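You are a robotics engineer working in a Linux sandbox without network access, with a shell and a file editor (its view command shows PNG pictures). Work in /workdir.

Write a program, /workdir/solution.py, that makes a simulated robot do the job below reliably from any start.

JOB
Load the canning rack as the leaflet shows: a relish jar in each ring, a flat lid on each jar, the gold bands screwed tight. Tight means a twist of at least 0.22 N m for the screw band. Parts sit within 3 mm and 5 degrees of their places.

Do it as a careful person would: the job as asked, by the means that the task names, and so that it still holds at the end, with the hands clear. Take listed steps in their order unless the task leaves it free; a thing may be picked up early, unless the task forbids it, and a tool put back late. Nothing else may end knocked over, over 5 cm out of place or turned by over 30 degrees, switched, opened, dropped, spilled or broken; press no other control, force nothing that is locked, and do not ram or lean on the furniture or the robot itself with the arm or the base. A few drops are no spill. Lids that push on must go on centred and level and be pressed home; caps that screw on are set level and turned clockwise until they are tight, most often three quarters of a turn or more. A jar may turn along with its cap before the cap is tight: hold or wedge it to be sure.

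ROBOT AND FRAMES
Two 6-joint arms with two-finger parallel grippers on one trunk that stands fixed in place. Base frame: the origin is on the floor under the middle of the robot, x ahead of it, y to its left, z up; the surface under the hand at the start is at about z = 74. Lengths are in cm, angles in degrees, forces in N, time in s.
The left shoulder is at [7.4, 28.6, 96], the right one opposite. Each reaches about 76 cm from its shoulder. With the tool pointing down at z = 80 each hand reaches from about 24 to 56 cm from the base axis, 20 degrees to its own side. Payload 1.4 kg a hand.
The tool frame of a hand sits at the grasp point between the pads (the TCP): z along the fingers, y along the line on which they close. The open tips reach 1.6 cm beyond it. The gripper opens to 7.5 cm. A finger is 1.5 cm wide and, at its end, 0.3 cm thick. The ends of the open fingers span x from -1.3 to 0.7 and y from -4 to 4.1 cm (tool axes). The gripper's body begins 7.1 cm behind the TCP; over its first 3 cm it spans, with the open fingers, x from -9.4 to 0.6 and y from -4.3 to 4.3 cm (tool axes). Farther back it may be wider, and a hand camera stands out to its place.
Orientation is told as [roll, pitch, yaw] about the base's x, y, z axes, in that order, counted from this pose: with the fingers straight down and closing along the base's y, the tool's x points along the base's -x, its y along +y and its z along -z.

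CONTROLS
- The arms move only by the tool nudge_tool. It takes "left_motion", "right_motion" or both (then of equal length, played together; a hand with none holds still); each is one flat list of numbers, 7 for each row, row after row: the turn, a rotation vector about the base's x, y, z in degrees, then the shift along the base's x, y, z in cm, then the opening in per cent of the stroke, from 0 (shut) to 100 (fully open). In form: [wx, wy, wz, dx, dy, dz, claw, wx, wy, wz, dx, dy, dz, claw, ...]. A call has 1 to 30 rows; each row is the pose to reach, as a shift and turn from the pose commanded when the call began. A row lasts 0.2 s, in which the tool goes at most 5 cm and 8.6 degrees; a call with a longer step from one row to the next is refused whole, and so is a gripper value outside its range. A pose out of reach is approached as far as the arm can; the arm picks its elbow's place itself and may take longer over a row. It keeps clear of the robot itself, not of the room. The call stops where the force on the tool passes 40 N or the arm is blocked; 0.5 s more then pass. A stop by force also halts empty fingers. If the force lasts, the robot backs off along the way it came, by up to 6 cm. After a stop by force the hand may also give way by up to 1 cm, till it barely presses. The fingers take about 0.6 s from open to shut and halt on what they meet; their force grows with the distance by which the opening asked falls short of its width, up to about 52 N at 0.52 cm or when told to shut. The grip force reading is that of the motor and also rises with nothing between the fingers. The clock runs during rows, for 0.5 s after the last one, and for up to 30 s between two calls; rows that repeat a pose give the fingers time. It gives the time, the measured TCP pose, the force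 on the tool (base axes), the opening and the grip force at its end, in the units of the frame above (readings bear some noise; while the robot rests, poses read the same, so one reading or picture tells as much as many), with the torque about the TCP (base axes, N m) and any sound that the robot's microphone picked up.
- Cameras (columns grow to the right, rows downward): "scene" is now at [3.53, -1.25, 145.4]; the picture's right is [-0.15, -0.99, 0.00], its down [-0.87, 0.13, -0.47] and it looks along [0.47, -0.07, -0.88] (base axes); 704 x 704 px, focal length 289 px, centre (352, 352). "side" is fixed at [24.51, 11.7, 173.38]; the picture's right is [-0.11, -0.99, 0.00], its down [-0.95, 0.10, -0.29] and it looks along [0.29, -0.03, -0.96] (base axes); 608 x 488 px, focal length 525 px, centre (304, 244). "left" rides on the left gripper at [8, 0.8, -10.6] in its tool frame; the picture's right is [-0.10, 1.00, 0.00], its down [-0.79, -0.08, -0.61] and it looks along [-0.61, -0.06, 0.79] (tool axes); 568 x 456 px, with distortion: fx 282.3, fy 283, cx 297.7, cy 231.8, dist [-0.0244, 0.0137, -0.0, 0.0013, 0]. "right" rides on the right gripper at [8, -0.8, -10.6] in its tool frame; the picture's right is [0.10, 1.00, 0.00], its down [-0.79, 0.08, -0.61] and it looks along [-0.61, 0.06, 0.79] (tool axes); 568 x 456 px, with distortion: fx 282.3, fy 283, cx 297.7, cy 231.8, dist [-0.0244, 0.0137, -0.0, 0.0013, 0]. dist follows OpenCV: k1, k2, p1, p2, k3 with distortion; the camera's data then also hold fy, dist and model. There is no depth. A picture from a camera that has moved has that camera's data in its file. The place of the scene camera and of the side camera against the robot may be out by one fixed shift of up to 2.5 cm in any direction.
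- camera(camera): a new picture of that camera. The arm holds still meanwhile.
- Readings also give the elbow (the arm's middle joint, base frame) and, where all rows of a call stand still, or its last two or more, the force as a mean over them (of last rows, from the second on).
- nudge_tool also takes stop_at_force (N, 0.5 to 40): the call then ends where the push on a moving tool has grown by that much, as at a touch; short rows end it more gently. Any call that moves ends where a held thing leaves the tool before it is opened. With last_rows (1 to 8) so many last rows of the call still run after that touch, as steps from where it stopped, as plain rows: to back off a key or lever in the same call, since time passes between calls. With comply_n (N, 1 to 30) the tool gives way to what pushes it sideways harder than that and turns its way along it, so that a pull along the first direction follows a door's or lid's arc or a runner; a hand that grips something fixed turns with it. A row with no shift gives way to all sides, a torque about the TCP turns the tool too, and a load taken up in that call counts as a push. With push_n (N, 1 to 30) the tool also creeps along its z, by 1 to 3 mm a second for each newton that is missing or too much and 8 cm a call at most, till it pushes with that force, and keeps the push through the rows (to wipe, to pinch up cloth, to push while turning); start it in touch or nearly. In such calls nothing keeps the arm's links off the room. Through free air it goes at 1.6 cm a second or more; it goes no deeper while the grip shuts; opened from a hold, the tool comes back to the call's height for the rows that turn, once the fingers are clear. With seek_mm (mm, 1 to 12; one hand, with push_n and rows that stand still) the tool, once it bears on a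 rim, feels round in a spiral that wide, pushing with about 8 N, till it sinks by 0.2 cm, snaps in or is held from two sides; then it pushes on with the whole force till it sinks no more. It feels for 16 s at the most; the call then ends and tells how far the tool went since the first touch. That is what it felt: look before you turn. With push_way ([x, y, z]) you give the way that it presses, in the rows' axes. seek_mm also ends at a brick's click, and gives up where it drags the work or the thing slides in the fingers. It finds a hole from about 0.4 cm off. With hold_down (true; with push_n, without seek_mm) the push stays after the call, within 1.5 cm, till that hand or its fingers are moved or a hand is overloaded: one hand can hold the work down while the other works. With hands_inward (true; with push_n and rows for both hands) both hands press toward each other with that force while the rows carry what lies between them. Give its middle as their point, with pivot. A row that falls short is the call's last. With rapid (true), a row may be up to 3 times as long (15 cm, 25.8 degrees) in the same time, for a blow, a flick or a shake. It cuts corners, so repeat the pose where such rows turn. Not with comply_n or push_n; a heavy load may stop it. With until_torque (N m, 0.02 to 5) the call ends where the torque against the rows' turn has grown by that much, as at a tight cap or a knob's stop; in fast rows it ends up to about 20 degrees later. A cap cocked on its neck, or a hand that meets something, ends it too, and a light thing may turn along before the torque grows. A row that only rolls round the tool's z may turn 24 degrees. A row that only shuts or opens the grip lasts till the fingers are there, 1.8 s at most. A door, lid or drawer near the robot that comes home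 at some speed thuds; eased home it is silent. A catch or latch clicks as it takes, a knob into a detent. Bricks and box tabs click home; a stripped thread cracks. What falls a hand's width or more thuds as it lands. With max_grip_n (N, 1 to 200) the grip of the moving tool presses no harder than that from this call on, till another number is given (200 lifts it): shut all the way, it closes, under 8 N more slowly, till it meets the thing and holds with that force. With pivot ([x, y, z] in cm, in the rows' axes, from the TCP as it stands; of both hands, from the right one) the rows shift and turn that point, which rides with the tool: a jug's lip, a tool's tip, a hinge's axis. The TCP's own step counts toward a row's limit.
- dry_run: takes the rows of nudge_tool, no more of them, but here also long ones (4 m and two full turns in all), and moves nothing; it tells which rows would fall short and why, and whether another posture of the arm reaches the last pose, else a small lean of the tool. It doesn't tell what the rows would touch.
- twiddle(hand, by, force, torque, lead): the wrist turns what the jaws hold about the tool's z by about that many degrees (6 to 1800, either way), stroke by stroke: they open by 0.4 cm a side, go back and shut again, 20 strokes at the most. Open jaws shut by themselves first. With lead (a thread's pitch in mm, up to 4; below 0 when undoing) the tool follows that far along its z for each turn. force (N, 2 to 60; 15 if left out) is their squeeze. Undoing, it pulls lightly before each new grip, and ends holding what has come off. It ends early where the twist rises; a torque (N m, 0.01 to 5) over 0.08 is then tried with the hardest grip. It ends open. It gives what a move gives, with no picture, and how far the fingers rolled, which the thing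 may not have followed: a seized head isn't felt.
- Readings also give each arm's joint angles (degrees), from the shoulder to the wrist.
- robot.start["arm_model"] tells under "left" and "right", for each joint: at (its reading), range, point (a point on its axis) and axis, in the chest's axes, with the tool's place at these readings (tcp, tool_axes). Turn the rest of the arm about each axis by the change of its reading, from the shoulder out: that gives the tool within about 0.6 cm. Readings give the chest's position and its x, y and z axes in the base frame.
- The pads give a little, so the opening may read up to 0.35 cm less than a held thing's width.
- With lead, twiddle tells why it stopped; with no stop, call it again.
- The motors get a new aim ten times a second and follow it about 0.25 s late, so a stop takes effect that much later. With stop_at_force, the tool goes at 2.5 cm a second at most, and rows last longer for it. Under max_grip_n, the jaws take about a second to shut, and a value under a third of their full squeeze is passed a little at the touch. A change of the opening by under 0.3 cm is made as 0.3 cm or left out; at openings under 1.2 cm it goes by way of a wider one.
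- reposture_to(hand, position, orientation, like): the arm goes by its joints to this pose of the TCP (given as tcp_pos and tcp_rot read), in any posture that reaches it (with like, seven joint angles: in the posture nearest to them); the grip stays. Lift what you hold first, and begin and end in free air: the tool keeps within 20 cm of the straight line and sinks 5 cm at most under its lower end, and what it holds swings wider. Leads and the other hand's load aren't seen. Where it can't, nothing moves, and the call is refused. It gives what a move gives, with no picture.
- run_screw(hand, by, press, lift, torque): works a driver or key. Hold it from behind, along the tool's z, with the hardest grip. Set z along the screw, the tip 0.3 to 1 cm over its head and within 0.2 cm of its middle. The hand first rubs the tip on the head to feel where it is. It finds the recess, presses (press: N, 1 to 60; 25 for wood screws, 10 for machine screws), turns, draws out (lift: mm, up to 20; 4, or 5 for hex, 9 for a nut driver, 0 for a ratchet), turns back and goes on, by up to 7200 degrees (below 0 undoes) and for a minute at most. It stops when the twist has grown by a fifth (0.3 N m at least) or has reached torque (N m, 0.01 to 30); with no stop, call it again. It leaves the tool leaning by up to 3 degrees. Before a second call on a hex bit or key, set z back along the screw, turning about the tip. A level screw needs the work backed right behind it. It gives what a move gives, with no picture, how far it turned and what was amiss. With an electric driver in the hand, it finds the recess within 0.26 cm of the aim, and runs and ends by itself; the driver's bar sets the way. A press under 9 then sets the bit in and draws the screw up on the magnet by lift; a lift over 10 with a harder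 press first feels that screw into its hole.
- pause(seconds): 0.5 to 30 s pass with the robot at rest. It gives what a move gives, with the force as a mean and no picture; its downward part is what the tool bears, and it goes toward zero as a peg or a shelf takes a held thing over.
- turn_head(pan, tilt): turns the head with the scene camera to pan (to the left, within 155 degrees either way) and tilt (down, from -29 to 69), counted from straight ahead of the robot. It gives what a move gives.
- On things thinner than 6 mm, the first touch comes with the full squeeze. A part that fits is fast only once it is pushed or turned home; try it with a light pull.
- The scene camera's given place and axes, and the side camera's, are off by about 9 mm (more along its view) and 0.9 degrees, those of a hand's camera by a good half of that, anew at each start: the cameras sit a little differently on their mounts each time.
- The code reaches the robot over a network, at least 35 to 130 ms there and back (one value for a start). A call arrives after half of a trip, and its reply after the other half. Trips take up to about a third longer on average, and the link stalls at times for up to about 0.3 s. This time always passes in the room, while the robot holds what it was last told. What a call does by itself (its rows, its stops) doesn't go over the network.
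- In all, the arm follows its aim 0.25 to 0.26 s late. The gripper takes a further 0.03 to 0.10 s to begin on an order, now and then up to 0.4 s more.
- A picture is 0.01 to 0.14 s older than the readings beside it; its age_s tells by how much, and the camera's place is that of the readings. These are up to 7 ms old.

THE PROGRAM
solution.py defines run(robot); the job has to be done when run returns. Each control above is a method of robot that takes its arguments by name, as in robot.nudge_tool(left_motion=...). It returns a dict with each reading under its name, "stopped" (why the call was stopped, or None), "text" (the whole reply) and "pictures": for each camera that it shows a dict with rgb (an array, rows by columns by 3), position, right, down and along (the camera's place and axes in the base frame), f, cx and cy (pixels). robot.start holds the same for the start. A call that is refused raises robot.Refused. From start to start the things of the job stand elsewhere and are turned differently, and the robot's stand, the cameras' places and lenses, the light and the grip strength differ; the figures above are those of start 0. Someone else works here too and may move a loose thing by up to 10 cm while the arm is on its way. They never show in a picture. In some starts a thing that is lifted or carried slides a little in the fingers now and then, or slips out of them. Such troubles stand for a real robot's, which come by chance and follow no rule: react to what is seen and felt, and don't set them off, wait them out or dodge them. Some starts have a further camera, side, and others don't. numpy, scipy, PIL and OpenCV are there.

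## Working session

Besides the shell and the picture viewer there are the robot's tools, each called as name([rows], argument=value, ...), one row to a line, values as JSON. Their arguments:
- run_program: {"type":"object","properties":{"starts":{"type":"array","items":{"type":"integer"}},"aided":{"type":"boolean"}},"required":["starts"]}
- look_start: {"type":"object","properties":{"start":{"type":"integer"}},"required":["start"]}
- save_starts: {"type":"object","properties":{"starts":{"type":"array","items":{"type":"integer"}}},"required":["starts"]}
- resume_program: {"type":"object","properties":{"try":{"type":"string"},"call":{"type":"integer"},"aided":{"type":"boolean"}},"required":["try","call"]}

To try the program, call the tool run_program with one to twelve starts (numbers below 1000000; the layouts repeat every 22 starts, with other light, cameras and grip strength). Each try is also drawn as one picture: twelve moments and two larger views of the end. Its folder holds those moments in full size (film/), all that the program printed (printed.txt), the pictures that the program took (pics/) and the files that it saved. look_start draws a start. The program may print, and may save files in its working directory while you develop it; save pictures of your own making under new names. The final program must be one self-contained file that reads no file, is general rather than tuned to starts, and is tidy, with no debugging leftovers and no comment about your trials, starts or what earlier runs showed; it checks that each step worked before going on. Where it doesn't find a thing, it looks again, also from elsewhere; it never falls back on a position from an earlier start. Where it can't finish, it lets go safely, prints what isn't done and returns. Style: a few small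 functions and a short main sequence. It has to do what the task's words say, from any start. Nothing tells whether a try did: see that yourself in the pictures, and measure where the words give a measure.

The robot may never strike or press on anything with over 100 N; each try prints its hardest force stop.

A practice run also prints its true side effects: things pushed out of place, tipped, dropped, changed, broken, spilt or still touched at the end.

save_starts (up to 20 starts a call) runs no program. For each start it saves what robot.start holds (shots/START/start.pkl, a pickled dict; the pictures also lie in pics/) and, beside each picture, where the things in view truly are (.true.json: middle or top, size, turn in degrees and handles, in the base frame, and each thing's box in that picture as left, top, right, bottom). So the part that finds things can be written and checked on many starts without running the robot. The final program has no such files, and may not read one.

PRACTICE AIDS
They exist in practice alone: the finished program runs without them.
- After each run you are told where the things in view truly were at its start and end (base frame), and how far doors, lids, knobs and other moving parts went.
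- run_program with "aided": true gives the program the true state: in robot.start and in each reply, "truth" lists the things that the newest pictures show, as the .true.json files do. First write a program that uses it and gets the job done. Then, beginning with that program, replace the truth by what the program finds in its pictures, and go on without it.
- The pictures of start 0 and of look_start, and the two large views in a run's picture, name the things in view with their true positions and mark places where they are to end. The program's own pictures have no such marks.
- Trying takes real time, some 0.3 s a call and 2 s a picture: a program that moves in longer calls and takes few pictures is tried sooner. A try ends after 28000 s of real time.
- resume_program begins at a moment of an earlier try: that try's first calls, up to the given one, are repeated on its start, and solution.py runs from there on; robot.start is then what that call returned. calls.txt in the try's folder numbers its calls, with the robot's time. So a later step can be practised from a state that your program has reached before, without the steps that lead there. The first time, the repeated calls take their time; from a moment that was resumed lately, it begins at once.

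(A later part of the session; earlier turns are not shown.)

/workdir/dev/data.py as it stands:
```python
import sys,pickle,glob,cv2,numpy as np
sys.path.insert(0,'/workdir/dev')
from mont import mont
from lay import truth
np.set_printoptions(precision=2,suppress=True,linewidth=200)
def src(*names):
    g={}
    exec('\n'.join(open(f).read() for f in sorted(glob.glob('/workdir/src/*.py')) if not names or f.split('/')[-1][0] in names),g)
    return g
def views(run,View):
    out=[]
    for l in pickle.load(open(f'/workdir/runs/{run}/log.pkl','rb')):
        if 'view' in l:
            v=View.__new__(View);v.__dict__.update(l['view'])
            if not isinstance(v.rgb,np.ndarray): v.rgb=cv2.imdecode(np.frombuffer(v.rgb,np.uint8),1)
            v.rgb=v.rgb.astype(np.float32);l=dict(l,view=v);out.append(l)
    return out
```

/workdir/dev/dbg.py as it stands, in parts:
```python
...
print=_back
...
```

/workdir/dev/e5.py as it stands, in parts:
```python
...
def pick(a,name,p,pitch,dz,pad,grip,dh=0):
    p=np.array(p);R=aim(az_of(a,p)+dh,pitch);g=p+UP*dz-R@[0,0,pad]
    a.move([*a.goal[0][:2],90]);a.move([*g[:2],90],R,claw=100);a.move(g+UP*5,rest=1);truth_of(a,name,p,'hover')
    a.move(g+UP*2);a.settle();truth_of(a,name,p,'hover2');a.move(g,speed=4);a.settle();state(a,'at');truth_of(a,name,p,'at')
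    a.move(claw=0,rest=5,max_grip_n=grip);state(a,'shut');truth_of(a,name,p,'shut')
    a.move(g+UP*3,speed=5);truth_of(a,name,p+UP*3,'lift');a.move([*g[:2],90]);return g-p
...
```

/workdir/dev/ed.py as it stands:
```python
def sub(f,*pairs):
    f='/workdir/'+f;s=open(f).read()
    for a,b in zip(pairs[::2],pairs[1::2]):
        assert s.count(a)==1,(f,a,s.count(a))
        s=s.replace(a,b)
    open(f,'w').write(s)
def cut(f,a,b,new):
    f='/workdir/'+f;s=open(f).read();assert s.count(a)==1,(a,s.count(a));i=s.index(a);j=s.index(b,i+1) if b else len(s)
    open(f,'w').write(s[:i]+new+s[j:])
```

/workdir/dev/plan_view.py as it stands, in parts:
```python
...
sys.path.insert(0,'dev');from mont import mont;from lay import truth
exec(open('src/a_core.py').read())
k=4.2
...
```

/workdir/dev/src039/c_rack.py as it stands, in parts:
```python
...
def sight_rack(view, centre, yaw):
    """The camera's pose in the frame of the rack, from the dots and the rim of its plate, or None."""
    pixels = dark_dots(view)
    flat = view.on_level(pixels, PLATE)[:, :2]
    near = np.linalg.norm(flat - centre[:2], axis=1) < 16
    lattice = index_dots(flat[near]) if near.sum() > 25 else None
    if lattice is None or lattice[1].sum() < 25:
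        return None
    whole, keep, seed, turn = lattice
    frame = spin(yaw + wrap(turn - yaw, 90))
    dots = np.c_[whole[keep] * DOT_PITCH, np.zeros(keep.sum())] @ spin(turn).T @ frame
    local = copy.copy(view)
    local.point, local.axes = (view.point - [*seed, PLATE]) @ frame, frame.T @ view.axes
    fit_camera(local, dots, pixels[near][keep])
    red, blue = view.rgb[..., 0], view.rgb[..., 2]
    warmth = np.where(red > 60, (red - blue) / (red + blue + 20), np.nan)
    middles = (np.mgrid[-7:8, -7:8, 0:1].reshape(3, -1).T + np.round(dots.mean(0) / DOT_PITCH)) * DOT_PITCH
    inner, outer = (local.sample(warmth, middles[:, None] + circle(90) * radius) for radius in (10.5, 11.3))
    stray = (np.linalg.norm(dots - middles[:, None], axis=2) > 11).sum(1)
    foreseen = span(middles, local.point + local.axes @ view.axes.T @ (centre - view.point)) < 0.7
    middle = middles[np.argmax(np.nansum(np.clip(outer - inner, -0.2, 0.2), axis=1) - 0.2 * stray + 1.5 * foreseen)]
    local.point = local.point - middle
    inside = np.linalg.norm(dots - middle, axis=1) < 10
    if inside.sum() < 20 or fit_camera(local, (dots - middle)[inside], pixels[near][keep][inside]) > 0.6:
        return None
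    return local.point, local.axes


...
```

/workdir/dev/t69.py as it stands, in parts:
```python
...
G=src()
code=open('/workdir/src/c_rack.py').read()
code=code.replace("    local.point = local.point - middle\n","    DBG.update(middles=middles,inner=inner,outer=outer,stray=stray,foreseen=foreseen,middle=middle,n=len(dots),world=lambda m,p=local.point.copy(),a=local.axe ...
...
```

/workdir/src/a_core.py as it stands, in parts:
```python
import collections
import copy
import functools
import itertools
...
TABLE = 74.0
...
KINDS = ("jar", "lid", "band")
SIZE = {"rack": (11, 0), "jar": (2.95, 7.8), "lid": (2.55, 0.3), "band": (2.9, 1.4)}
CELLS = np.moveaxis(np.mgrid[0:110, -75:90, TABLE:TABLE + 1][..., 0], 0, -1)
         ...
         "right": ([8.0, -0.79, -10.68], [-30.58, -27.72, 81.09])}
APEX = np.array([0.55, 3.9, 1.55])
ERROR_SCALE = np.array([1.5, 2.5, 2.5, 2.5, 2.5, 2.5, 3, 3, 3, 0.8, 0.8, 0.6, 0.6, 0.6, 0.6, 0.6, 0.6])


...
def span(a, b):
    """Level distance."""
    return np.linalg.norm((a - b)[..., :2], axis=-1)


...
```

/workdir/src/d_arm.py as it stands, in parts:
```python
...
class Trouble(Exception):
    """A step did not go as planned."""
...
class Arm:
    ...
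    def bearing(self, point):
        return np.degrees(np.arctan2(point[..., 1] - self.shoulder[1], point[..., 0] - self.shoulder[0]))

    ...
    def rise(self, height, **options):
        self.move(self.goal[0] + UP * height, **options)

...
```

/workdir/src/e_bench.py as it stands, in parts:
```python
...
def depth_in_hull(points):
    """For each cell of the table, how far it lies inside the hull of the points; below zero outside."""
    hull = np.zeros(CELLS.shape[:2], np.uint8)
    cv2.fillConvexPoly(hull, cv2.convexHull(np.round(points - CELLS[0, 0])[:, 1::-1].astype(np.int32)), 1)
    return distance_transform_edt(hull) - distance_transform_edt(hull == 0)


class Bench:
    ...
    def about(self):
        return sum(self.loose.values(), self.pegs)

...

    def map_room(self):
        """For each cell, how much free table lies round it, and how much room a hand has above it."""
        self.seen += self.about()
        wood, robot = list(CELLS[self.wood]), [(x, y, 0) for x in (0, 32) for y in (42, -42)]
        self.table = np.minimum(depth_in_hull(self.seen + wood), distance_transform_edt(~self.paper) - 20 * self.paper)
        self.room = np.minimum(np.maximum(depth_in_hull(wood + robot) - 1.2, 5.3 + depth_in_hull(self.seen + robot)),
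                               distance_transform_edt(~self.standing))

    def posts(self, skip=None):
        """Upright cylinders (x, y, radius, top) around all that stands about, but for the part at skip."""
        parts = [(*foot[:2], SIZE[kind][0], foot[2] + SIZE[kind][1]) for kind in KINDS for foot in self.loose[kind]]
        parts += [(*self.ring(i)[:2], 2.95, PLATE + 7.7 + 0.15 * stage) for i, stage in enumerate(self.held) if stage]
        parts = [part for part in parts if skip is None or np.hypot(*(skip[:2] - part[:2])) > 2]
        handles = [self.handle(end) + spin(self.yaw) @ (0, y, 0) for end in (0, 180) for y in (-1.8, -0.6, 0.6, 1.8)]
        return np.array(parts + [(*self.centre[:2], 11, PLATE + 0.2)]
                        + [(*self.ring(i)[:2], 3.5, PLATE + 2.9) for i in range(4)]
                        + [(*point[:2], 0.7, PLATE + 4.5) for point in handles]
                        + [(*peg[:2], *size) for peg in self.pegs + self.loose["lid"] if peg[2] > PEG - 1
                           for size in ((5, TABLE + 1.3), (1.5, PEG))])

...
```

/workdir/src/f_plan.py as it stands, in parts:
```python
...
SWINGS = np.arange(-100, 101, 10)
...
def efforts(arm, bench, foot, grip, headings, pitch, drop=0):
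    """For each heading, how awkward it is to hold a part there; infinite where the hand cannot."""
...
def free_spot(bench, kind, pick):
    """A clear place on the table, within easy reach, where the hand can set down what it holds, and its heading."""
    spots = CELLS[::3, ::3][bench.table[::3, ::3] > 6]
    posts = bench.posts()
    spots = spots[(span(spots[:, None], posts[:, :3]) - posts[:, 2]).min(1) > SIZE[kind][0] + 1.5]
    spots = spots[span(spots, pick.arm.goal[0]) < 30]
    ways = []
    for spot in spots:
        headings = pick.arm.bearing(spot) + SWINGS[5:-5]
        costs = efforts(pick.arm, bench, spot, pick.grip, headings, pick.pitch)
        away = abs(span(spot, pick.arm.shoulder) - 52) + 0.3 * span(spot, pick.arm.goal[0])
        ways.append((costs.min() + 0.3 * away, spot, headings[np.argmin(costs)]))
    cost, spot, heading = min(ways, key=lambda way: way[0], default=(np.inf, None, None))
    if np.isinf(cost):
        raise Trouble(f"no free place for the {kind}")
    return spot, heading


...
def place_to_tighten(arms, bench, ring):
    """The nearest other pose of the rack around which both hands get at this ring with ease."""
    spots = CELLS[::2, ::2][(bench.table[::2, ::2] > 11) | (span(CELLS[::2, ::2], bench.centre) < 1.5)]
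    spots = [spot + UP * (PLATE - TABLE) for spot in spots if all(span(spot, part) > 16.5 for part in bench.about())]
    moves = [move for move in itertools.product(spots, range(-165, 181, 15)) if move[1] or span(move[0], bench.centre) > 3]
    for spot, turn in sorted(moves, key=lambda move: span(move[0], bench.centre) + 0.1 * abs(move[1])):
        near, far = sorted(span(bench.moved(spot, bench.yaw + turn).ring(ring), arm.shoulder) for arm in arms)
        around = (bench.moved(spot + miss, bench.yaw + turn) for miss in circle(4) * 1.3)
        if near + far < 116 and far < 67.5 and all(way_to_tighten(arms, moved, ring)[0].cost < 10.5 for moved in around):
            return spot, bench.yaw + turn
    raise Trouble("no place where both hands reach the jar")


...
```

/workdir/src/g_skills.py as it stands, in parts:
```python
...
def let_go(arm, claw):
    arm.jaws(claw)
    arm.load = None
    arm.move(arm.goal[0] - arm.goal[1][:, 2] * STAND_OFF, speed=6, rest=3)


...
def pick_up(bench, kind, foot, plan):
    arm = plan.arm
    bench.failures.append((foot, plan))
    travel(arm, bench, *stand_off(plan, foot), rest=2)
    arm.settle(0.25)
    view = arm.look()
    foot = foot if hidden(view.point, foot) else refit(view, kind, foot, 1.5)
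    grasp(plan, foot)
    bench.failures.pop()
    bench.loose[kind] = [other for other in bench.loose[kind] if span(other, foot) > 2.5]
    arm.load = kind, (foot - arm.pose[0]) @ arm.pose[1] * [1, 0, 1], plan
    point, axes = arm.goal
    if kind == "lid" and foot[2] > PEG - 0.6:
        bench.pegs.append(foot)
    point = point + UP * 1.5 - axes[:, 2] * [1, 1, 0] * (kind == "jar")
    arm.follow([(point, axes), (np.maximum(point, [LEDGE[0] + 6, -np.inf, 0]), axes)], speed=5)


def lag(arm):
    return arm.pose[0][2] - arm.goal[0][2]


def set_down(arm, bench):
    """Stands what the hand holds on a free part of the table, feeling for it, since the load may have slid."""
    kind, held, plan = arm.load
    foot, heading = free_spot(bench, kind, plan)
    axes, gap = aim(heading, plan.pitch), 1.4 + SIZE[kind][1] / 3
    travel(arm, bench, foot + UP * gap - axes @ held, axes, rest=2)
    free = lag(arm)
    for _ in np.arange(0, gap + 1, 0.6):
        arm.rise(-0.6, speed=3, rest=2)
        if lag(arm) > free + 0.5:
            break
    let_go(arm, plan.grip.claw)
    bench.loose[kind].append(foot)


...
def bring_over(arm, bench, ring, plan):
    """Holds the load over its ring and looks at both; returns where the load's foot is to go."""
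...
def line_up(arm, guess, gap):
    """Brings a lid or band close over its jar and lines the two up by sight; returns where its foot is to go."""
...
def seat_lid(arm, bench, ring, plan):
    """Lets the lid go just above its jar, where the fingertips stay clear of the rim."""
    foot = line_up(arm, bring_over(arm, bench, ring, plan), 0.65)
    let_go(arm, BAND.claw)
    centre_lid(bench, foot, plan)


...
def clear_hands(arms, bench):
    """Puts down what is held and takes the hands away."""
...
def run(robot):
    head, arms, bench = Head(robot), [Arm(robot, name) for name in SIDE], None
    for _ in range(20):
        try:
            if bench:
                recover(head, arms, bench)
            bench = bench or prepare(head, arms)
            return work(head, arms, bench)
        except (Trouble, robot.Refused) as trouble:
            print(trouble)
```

```bash
cd /workdir; awk '$1>=86 && $1<=105' runs/042_start63/out.txt | cut -c1-170 | tail -14; python3 - <<'E'
import pickle,numpy as np
np.set_printoptions(precision=2,suppress=True,linewidth=200)
L=pickle.load(open('/workdir/runs/042_start63/lags.pkl','rb'))
idx=[i for i,l in enumerate(L) if l[1]=='lid'][:12]
for i in range(idx[0],idx[0]+14): print(*L[i])
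E
grep -n "^ *1\(0[1-9]\|2[5-9]\) " runs/042_start63/calls.txt | cut -c1-150 | head -5; awk '$1>=560 && $1<=665' runs/042_start44/out.txt | grep -v "fit#\|line_up" | cut -c1-150 | head -42
```

```text
88    low  jar [ 0.06 -0.02  3.9 ] y-56 t1 rack [48.1 -5.4] -136
91  SEATED  jar [ 0.06 -0.02  0.  ] y-56 t0 rack [48.1 -5.4] -136
91 STEP [1, 1, 1, 1]
91 NEXT lid [ 28.39 -10.62  76.2 ] r p35 h81 c5.7 ring 3
95  note#25  l(28,-12)0.8 l(21,-15)1.3 [0, 4, 4]
95  plan r p35 h90 c5.8 -> r p35 h63 c6.4
97    fit#26 lid moved [ 0.01 -0.04 -0.07] s0.71 err [ 0.55  0.49 -0.12] t0
99    shut w4.94 trim[0. 0. 0.]
102    sight#27 True err [0.54 1.36 0.01] 1.9
102    fit#27 jar moved [ 0.16 -0.27 -0.01] s0.45 err [ 0.56  1.5  -0.01] t0
102    over: held [ 0.17 -0.03  1.26] target-ring [ 0.16 -0.27  7.65]
102    line_up lag-0.17
105    fit#28 lid moved [-0.04 -0.08  0.04] s0.70 err [ 0.6   1.49 -0.13] t1
105    fit#28 body moved [-0.    0.07 -0.13] s0.45 err [ 0.56  1.57 -0.12] t0
right lid [ 28.35 -12.12  78.94] [-0.09 -0.06 -0.03] [0. 0. 0. 0. 0. 0.] {'speed': 5} [-0.4, 0.5, -1.5]
right lid [55.03 -4.4  88.67] [-0.12 -0.05 -0.17] [0. 0. 0. 0. 0. 0.] {'speed': 10, 'rest': 2} [-3.6, -1.2, -0.6]
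right lid [55.27 -4.71 84.24] [0.03 0.03 0.2 ] [0. 0. 0. 0. 0. 0.] {'speed': 5, 'rest': 2} [0.1, -0.3, 1.0]
right lid [55.3  -4.56 84.07] [-0.06 -0.01  0.24] [-0.02 -0.02 -0.13  0.    0.17  0.07] {'speed': 5, 'rest': 2} [-3.1, -1.7, 1.5]
right lid [55.27 -4.42 84.07] [0.16 0.1  0.22] [-0.03 -0.07 -0.62 -0.11  0.37  0.02] {'speed': 5, 'rest': 2} [-1.5, -1.3, 0.9]
right lid [55.28 -4.35 84.  ] [0.18 0.06 0.26] [-0.44 -0.34 -1.03 -0.93  1.43 -0.08] {'speed': 5, 'rest': 2} [0.0, -0.4, 3.4]
right lid [55.26 -4.3  84.  ] [0.2  0.06 0.25] [-0.84 -0.4  -1.58 -1.74  2.26  0.27] {'speed': 5, 'rest': 2} [-2.2, -0.9, 3.5]
right None [54.09 -6.6  87.68] [-1.22 -0.31 -2.18] [-1.22 -0.5  -2.07 -2.02  3.16  0.21] {'speed': 6, 'rest': 3} [1.6, 1.1, 1.1]
right None [53.36 -1.57 86.9 ] [-0.67 -0.54 -1.45] [0. 0. 0. 0. 0. 0.] {'speed': 18} [5.9, 4.8, 0.5]
right None [55.55 -2.95 83.21] [0.66 0.27 1.17] [0. 0. 0. 0. 0. 0.] {'speed': 4, 'rest': 2} [0.0, 0.1, 5.5]
left None [ 24.9   34.03 100.91] [0.08 0.03 0.07] [0. 0. 0. 0. 0. 0.] {} [1.7, -0.1, 0.5]
right None [55.99 -2.97 84.73] [-0.02  0.06  0.18] [0. 0. 0. 0. 0. 0.] {} [0.9, 0.9, 0.4]
right None [ 25. -34. 101.] [-0.71 -0.03 -2.56] [0. 0. 0. 0. 0. 0.] {'speed': 18, 'rest': 2} [-1.3, 0.9, -2.3]
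right None [44.45 -6.29 91.74] [ 0.3  -0.17  0.4 ] [0. 0. 0. 0. 0. 0.] {'speed': 18, 'rest': 3} [-3.2, -1.7, -1.2]
101:101 209.2 s nudge_tool
102:102 209.3 s camera
103:103 212.1 s nudge_tool
104:104 213.2 s nudge_tool
105:105 213.3 s camera
563    shut w5.67 trim[0.02 0.   0.04]
565    swing 105 miss [-0.14  0.15 -0.24] tw0.04  jar [0.14 0.1  0.  ] y5 t0 lid [ 0.1  0.  -0. ] y-144 t0 band [0. 0. 0.] y-30 t0 rack [46.6  1.5] -1
569    shut w5.72 trim[0.02 0.   0.04]
571    swing 105 miss [-0.08  0.11 -0.11] tw0.12  jar [0.14 0.   0.  ] y-76 t0 lid [ 0.  0. -0.] y135 t0 band [0. 0. 0.] y-135 t0 rack [46.6  1.5] -15
575  SEATED  jar [0.04 0.   0.  ] y-76 t0 lid [ 0.  0. -0.] y134 t0 band [0. 0. 0.] y-135 t0 rack [46.6  1.5] -151
575 STEP [3, 2, 2, 3]
575 NEXT band [60.38 -7.39 74.  ] r p30 h33 c3.6 ring 1
578  note#109  b(60,-7)1.3 [0, 0, 2]
578  plan r p30 h33 c4.8 -> r p30 h119 c4.5
587    shut w5.72 trim[-0.42  0.18 -0.21]
590    sight#111 False err [ 0.36 -0.5   0.04] -1.2
590    relish 0.04
590    over: held [0.71 0.34 1.96] target-ring [0.27 0.01 6.7 ]
601    lined  jar [ 0.2  -0.16  0.  ] y171 t0 lid [ 0.  0. -0.] y-6 t0 band [0.  0.9 1.3] y72 t179 rack [46.6  1.5] -151
603    felt lag0.29 r0.06 p2.4  jar [ 0.2  -0.16  0.  ] y171 t0 lid [ 0.1  0.1 -0. ] y-6 t0 band [0.1 1.  1.3] y72 t180 rack [46.6  1.5] -151
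604    felt lag0.32 r0.18 p2.4  jar [ 0.2  -0.16  0.  ] y171 t0 lid [ 0.1  0.1 -0. ] y-6 t0 band [0.1 1.  1.3] y72 t179 rack [46.6  1.5] -151
605    felt lag0.31 r0.3 p2.4  jar [ 0.2  -0.06  0.  ] y171 t0 lid [ 0.  -0.1 -0. ] y-5 t0 band [0.  0.9 1.3] y72 t179 rack [46.6  1.5] -151
606    felt lag0.31 r0.42 p2.4  jar [ 0.2  -0.06  0.  ] y171 t0 lid [ 0.  0. -0.] y-5 t1 band [0.  1.  1.3] y72 t179 rack [46.6  1.5] -151
607    felt lag0.27 r0.54 p2.4  jar [ 0.2  -0.06  0.  ] y171 t0 lid [ 0.1  0.  -0. ] y-4 t0 band [0.2 1.1 1.2] y72 t180 rack [46.6  1.5] -151
616    lined  jar [ 0.2  -0.06  0.  ] y171 t0 lid [ 0.  0. -0.] y-4 t0 band [0.  0.9 1.6] y72 t179 rack [46.6  1.5] -151
618    felt lag0.19 r0.06 p2.3  jar [ 0.2  -0.06  0.  ] y171 t0 lid [ 0.  0. -0.] y-4 t0 band [0.2 1.  1.2] y72 t180 rack [46.6  1.5] -151
619    felt lag0.19 r0.18 p2.4  jar [ 0.2  -0.06  0.  ] y171 t0 lid [-0.1  0.  -0. ] y-4 t0 band [0.  1.  1.2] y72 t180 rack [46.6  1.5] -151
620    felt lag0.20 r0.3 p2.4  jar [ 0.2  -0.06  0.  ] y171 t0 lid [-0.1  0.  -0. ] y-4 t0 band [0.  1.  1.3] y72 t179 rack [46.6  1.5] -151
621    felt lag0.20 r0.42 p2.4  jar [ 0.2  -0.06  0.  ] y171 t0 lid [ 0.  -0.1 -0. ] y-4 t0 band [0.1 1.  1.3] y72 t179 rack [46.6  1.5] -151
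622    felt lag0.19 r0.54 p2.4  jar [ 0.2  -0.06  0.  ] y171 t0 lid [ 0.  0. -0.] y-4 t0 band [0.1 1.  1.3] y72 t180 rack [46.6  1.5] -151
635    lined  jar [ 0.2  -0.06  0.  ] y171 t0 lid [ 0.  0. -0.] y-3 t0 band [-0.2  0.8  1.5] y72 t179 rack [46.6  1.5] -151
637    felt lag0.26 r0.06 p2.4  jar [ 0.2  -0.06  0.  ] y171 t0 lid [ 0.  0. -0.] y-3 t0 band [0.  1.  1.2] y72 t179 rack [46.6  1.5] -151
638    felt lag0.28 r0.18 p2.4  jar [ 0.2  -0.06  0.  ] y171 t0 lid [ 0.   0.1 -0. ] y-4 t0 band [0.  1.  1.2] y72 t180 rack [46.6  1.5] -151
639    felt lag0.29 r0.3 p2.4  jar [ 0.2  -0.06  0.  ] y171 t0 lid [ 0.  0. -0.] y-3 t0 band [0.  1.  1.3] y72 t179 rack [46.6  1.5] -151
640    felt lag0.28 r0.42 p2.4  jar [ 0.2  -0.06  0.  ] y171 t0 lid [ 0.  0. -0.] y-3 t0 band [0.1 1.  1.2] y72 t180 rack [46.6  1.5] -151
641    felt lag0.28 r0.54 p2.4  jar [ 0.2  -0.06  0.  ] y171 t0 lid [ 0.1  0.  -0. ] y-3 t0 band [0.1 1.  1.2] y72 t180 rack [46.6  1.5] -151
656    lined  jar [ 0.2  -0.06  0.  ] y171 t0 lid [ 0.  0. -0.] y-3 t0 band [-0.2  1.1  1.3] y72 t179 rack [46.6  1.5] -151
658    felt lag0.22 r0.06 p2.4  jar [ 0.2  -0.06  0.  ] y171 t0 lid [ 0.1  0.  -0. ] y-3 t0 band [-0.1  1.2  1.2] y72 t179 rack [46.6  1.5] -151
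659    felt lag0.23 r0.18 p2.4  jar [ 0.2  -0.06  0.  ] y171 t0 lid [ 0.1  0.  -0. ] y-3 t0 band [-0.1  1.2  1.3] y72 t179 rack [46.6  1.5] -151
660    felt lag0.21 r0.3 p2.4  jar [ 0.2  -0.06  0.  ] y171 t0 lid [ 0.1  0.  -0. ] y-3 t0 band [-0.1  1.2  1.3] y72 t179 rack [46.6  1.5] -151
661    felt lag0.21 r0.42 p2.4  jar [ 0.2  -0.06  0.  ] y171 t0 lid [ 0.1  0.  -0. ] y-4 t0 band [0.  1.1 1.3] y72 t179 rack [46.6  1.5] -151
662    felt lag0.25 r0.54 p2.4  jar [ 0.2  -0.06  0.  ] y171 t0 lid [ 0.1  0.  -0. ] y-5 t0 band [0.1 0.9 1.3] y72 t179 rack [46.6  1.5] -151
662 TROUBLE the band does not go over the neck of its jar @ ['work', 'load_next', 'seat_band', 'start_band']
665  SETDOWN [ 54. -15.  74.] 17.35402463626132
```

```bash
cd /workdir/dev; python3 ov.py full 042_start63 27 28 32 33; ls ../runs/042_start63/film | head -20
```

```text
00_0s.png
01_34s.png
02_79s.png
03_118s.png
04_172s.png
05_242s.png
06_364s.png
07_461s.png
08_549s.png
09_600s.png
10_690s.png
11_738s.png
```

View /workdir/view/a.png

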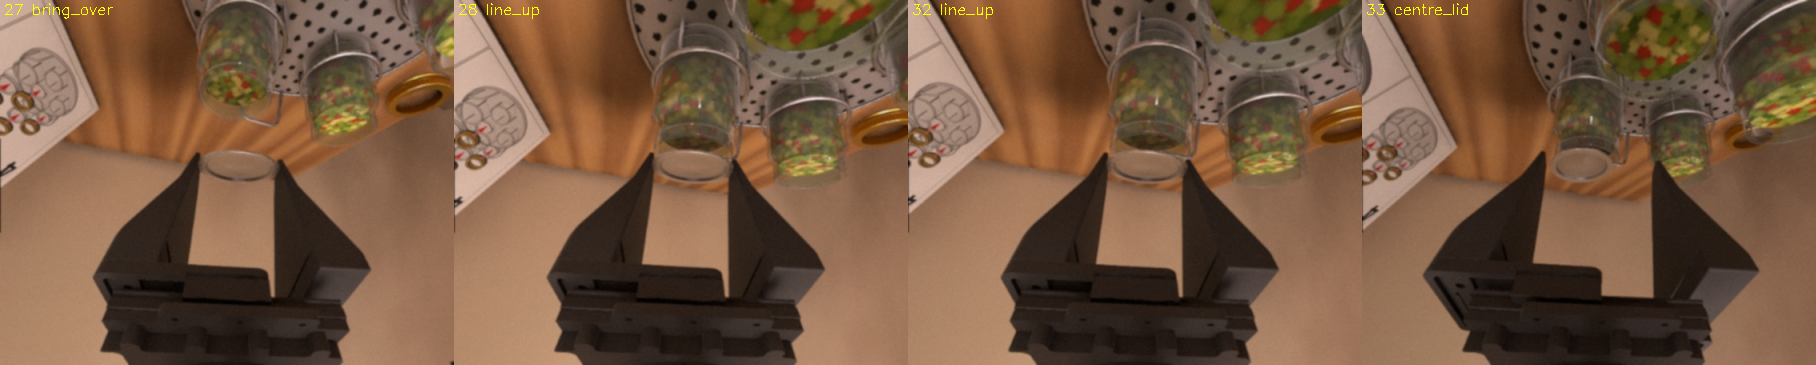

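```bash
cd /workdir; cp -r src dev/src042; cd dev; python3 - <<'E'
from ed import *
sub('src/c_rack.py',
"""    foreseen = span(middles, local.point + local.axes @ view.axes.T @ (centre - view.point)) < 0.7
    middle = middles[np.argmax(np.nansum(np.clip(outer - inner, -0.2, 0.2), axis=1) - 0.2 * stray + 1.5 * foreseen)]
""",
"""    foreseen = np.interp(span(middles, local.point + local.axes @ view.axes.T @ (centre - view.point)), [0.7, 1.3], [3, 0])
    middle = middles[np.argmax(np.nansum(np.clip(outer - inner, -0.2, 0.2), axis=1) - 0.2 * stray + foreseen)]
""")
cut('src/e_bench.py','    def map_room(self):','    def posts(self',
'''    def map_room(self):
        """For each cell, how much table seems to lie round it, how much surely does, and the room above it."""
        seen, wood, robot = self.seen + self.about(), list(CELLS[self.wood]), [(x, y, 0) for x in (0, 32) for y in (42, -42)]
        self.table = np.minimum(depth_in_hull(seen + wood), distance_transform_edt(~self.paper) - 20 * self.paper)
        self.firm = np.minimum(self.table, depth_in_hull(seen) + 8)
        self.room = np.minimum(np.maximum(depth_in_hull(wood + robot) - 1.2, 5.3 + depth_in_hull(seen + robot)),
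                               distance_transform_edt(~self.standing))

''')
sub('src/f_plan.py',"""    spots = CELLS[::3, ::3][bench.table[::3, ::3] > 6]
    posts = bench.posts()
    spots = spots[(span(spots[:, None], posts[:, :3]) - posts[:, 2]).min(1) > SIZE[kind][0] + 1.5]
    spots = spots[span(spots, pick.arm.goal[0]) < 30]
    ways = []
    for spot in spots:
        headings = pick.arm.bearing(spot) + SWINGS[5:-5]
        costs = efforts(pick.arm, bench, spot, pick.grip, headings, pick.pitch)
        away = abs(span(spot, pick.arm.shoulder) - 52) + 0.3 * span(spot, pick.arm.goal[0])
""","""    spots, posts, ways = CELLS[::2, ::2][bench.firm[::2, ::2] > 6], bench.posts(), []
    spots = spots[(span(spots[:, None], posts[:, :3]) - posts[:, 2]).min(1) > SIZE[kind][0] + 1.5]
    aways = abs(span(spots, pick.arm.shoulder) - 52) + 0.3 * span(spots, pick.arm.goal[0])
    for spot, away in zip(spots[np.argsort(aways)[:150]], np.sort(aways)):
        headings = pick.arm.bearing(spot) + SWINGS[5:-5]
        costs = efforts(pick.arm, bench, spot, pick.grip, headings, pick.pitch)
""","(bench.table[::2, ::2] > 11)","(bench.firm[::2, ::2] > 11)")
sub('src/g_skills.py',"""    bench.failures.pop()
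""","""    bench.failures.pop()
    bench.seen.append(foot)
""","""    for _ in np.arange(0, gap + 1, 0.6):
        arm.rise(-0.6, speed=3, rest=2)
        if lag(arm) > free + 0.5:
            break
    let_go(arm, plan.grip.claw)
    bench.loose[kind].append(foot)
""","""    while free < 2.5 and (arm.goal[0] + axes @ held)[2] > TABLE - 2.5:
        arm.rise(-0.6, speed=3, rest=2)
        if lag(arm) > free + 0.5:
            bench.loose[kind].append(foot)
            return let_go(arm, plan.grip.claw)
    bench.paper |= span(CELLS, foot) < 2
    bench.map_room()
    raise Trouble(f"the {kind} does not come to stand on the table")
""","""    foot = line_up(arm, bring_over(arm, bench, ring, plan), 0.65)
""","""    foot = bring_over(arm, bench, ring, plan)
    foot = line_up(arm, foot, max(0.65, 0.33 + arm.goal[1][2] @ (arm.load[1] - FINGERTIP)))
""")
sub('src/a_core.py',"APEX = np.array([0.55, 3.9, 1.55])\n","APEX = np.array([0.55, 3.9, 1.55])\nFINGERTIP = np.array([0.7, 0, 1.6])\n")
E
cd ..; python3 dev/lint.py; cat dev/sim.py | head -40; cd dev; (HANG=550 timeout 570 python3 mock.py 0 1 2 4 5 6 7 8 9 10 > m1.txt 2>&1 &) ; HANG=550 timeout 570 python3 mock.py 11 13 14 15 16 17 18 19 20 21 > m2.txt 2>&1; sleep 20; cat m1.txt m2.txt | cut -c1-260
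```

```text
unused ['run']
Arm unused []
Bench unused []
View unused []
Head unused []
long [540, 905]
from data import *
import time
globals().update(src())
NAMES={'jar':'relish jar','lid':'flat lid','band':'screw band','rack':'canning rack'}
class Rob: pass
def bench_of(s,r):
    c=np.array([*r['centre'][:2],PLATE]);fs=sorted(glob.glob(f'/workdir/runs/*_start{s}/log.pkl'));fs=[f for f in fs if f.split('/')[-2]>='016']
    v=views(fs[0].split('/')[-2],View)[0]['view'] if fs else View(pickle.load(open(f'/workdir/shots/{s}/start.pkl','rb'))['pictures']['scene'])
    v.point=v.point+c-(lambda C:C[presence(v,'rack',C).argmax()])(grid(c,8,.5));b=Bench(v,c,r['yaw'])
    if not fs: b.paper[:]=b.standing[:]=False;b.paper[0,0]=b.standing[0,0]=True
    return b
def setup(s):
    r=Rob();r.start=pickle.load(open(f'/workdir/shots/{s}/start.pkl','rb'));arms=[Arm(r,'left'),Arm(r,'right')]
    T=truth(s)+(truth(s+22) if s<18 else []);r=[t for t in T if t['name']=='canning rack'][0];b=bench_of(s,r)
    for t in T:
        for k in KINDS:
            f=np.array(t['centre'])-UP*SIZE[k][1]/2
            if t['name']==NAMES[k] and all(np.linalg.norm(f-g)>2 for g in b.loose[k]) and t['tilt']<10: b.loose[k].append(f)
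        if t['name']=='canning rack': b.centre=np.array([*t['centre'][:2],PLATE]);b.yaw=t['yaw']
    b.pegs=list(b.loose['lid']);b.map_room()
    return arms,b
def ps(p): return f'{p.arm.name[0]}{"N" if p.grip is NECK else ""} p{p.pitch} h{p.heading:.0f} c{p.cost:.1f}'
if __name__=='__main__':
  for s in map(int,sys.argv[1:]):
    arms,b=setup(s);t0=time.time();print('==',s,[len(v) for v in b.loose.values()]);pegs=b.pegs;b.pegs=[]
    for kind in KINDS:
        out=''
        reaches = [min(span(b.ring(ring), arm.shoulder) for arm in arms) for ring in range(4)]
        if kind=='lid' and max(reaches)>58:
            try: p,end,R=way_to_slide(arms,route_to(b,*place_to_tighten(arms,b,np.argmax(reaches))));b=R[-1];out+=f'[{ps(p)} {R[0].centre[:2]} -> {b.centre[:2]},{b.yaw-R[0].yaw:.0f}] '
            except Trouble as e: out+=str(e)
        for _ in range(8):
            if not b.loose[kind]: break
            try:
                i,p,ring=next_move(arms,b,kind,{r:ways_to_seat(arms,b,kind,r) for r in range(4) if b.held[r]==min(b.held)})
                f=b.loose[kind].pop(i);p,q=plan_for(p.arm,b,kind,f,ring)
                if kind=='lid': b.pegs.append(f)
                if q is None:
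                    p.arm.goal=f,None;spot,h=free_spot(b,kind,p);b.loose[kind].append(spot);out+=f'RELAY {ps(p)} {f[:2]}->{spot[:2]} | '
                else:
0 OK [4, 4, 4, 4] [3, 3, 3, 3] 973s 418 calls cpu 45 home 1 relay | slider20(11,15) | slidel20(2,15) | slider20(10,-30) {}
1 OK [4, 4, 4, 4] [3, 3, 3, 3] 842s 356 calls cpu 34 home 0  {}
2 OK [4, 4, 4, 4] [3, 3, 3, 3] 878s 386 calls cpu 28 home 0  {}
4 OK [4, 4, 4, 4] [3, 3, 3, 3] 850s 362 calls cpu 30 home 0  {}
5 OK [4, 4, 4, 4] [3, 3, 3, 3] 996s 424 calls cpu 36 home 1 relay | slider20(7,45) | relay | slider20(8,-45) {}
6 OK [4, 4, 4, 4] [3, 3, 3, 3] 988s 422 calls cpu 38 home 1 relay x2 | slidel20(4,0) | slidel20(6,0) {}
7 OK [4, 4, 4, 4] [3, 3, 3, 3] 1056s 423 calls cpu 77 home 1 slidel0(3,-118) | slidel20(1,-120) | slidel20(1,165) | slidel20(0,-75) | slidel0(0,94) | slidel20(0,75) | slidel20(3,-21) {}
8 OK [4, 4, 4, 4] [3, 3, 3, 3] 1008s 448 calls cpu 49 home 1 relay | slidel20(3,-15) | slidel20(4,-15) | slidel20(5,30) {}
9 OK [4, 4, 4, 4] [3, 3, 3, 3] 842s 353 calls cpu 47 home 0  {}
10 OK [4, 4, 4, 4] [3, 3, 3, 3] 987s 427 calls cpu 51 home 1 relay x2 | slidel20(6,-30) | slidel20(7,30) {}
11 OK [4, 4, 4, 4] [3, 3, 3, 3] 996s 428 calls cpu 48 home 1 relay | slidel20(4,15) | relay | slidel20(5,-15) {'x': np.float64(-1.1)}
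13 OK [4, 4, 4, 4] [3, 3, 3, 3] 865s 368 calls cpu 36 home 0  {}
14 OK [4, 4, 4, 4] [3, 3, 3, 3] 984s 431 calls cpu 35 home 1 slidel20(5,0) x2 | slidel20(10,-0) {}
15 OK [4, 4, 4, 4] [3, 3, 3, 3] 991s 423 calls cpu 36 home 0 relay x2 | slider20(2,-15) | slider20(1,-15) | slider20(1,30) {}
16 OK [4, 4, 4, 4] [3, 3, 3, 3] 989s 430 calls cpu 30 home 1 relay x2 | slidel20(10,0) | slidel20(11,0) {}
17 OK [4, 4, 4, 4] [3, 3, 3, 3] 1032s 451 calls cpu 46 home 0 relay x2 | slidel20(1,-15) | slidel20(0,-15) | slidel20(0,30) {}
18 OK [4, 4, 4, 4] [3, 3, 3, 3] 991s 442 calls cpu 59 home 1 relay | slidel20(11,0) | slidel20(12,0) {}
19 OK [4, 4, 4, 4] [3, 3, 3, 3] 1004s 431 calls cpu 52 home 0 relay x2 | slider20(1,15) | slidel20(0,15) | slider20(0,-30) {}
20 OK [4, 4, 4, 4] [3, 3, 3, 3] 1035s 440 calls cpu 69 home 1 relay | slidel20(8,-45) | relay | slidel0(1,-38) | slidel20(0,-30) | slidel0(6,60) | slidel20(5,53) {'x': np.float64(-12.0)}
21 OK [4, 4, 4, 4] [3, 3, 3, 3] 961s 394 calls cpu 57 home 1 relay | slidel20(3,-45) | slider20(5,-15) | slidel20(8,60) {}
```

```bash
cd /workdir/dev; python3 - <<'E'
from ed import *
sub('src/g_skills.py',"""        except (Trouble, robot.Refused) as trouble:
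            print(trouble)
""","""        except (Trouble, robot.Refused) as trouble:
            print(trouble)
    if bench:
        with contextlib.suppress(Trouble, robot.Refused):
            clear_hands(arms, bench)
    for ring, stage in enumerate(bench.held if bench else [0] * 4):
        print(f"not done in ring {ring + 1}:", ", ".join((*KINDS, "tightening", "last check")[stage:]))
""")
sub('src/a_core.py',"import collections\n","import collections\nimport contextlib\n")
E
cd ..; python3 dev/lint.py; sh dev/build.sh
```

```text
unused ['run']
Arm unused []
Bench unused []
View unused []
Head unused []
long [541, 906]
1655 solution.py
```

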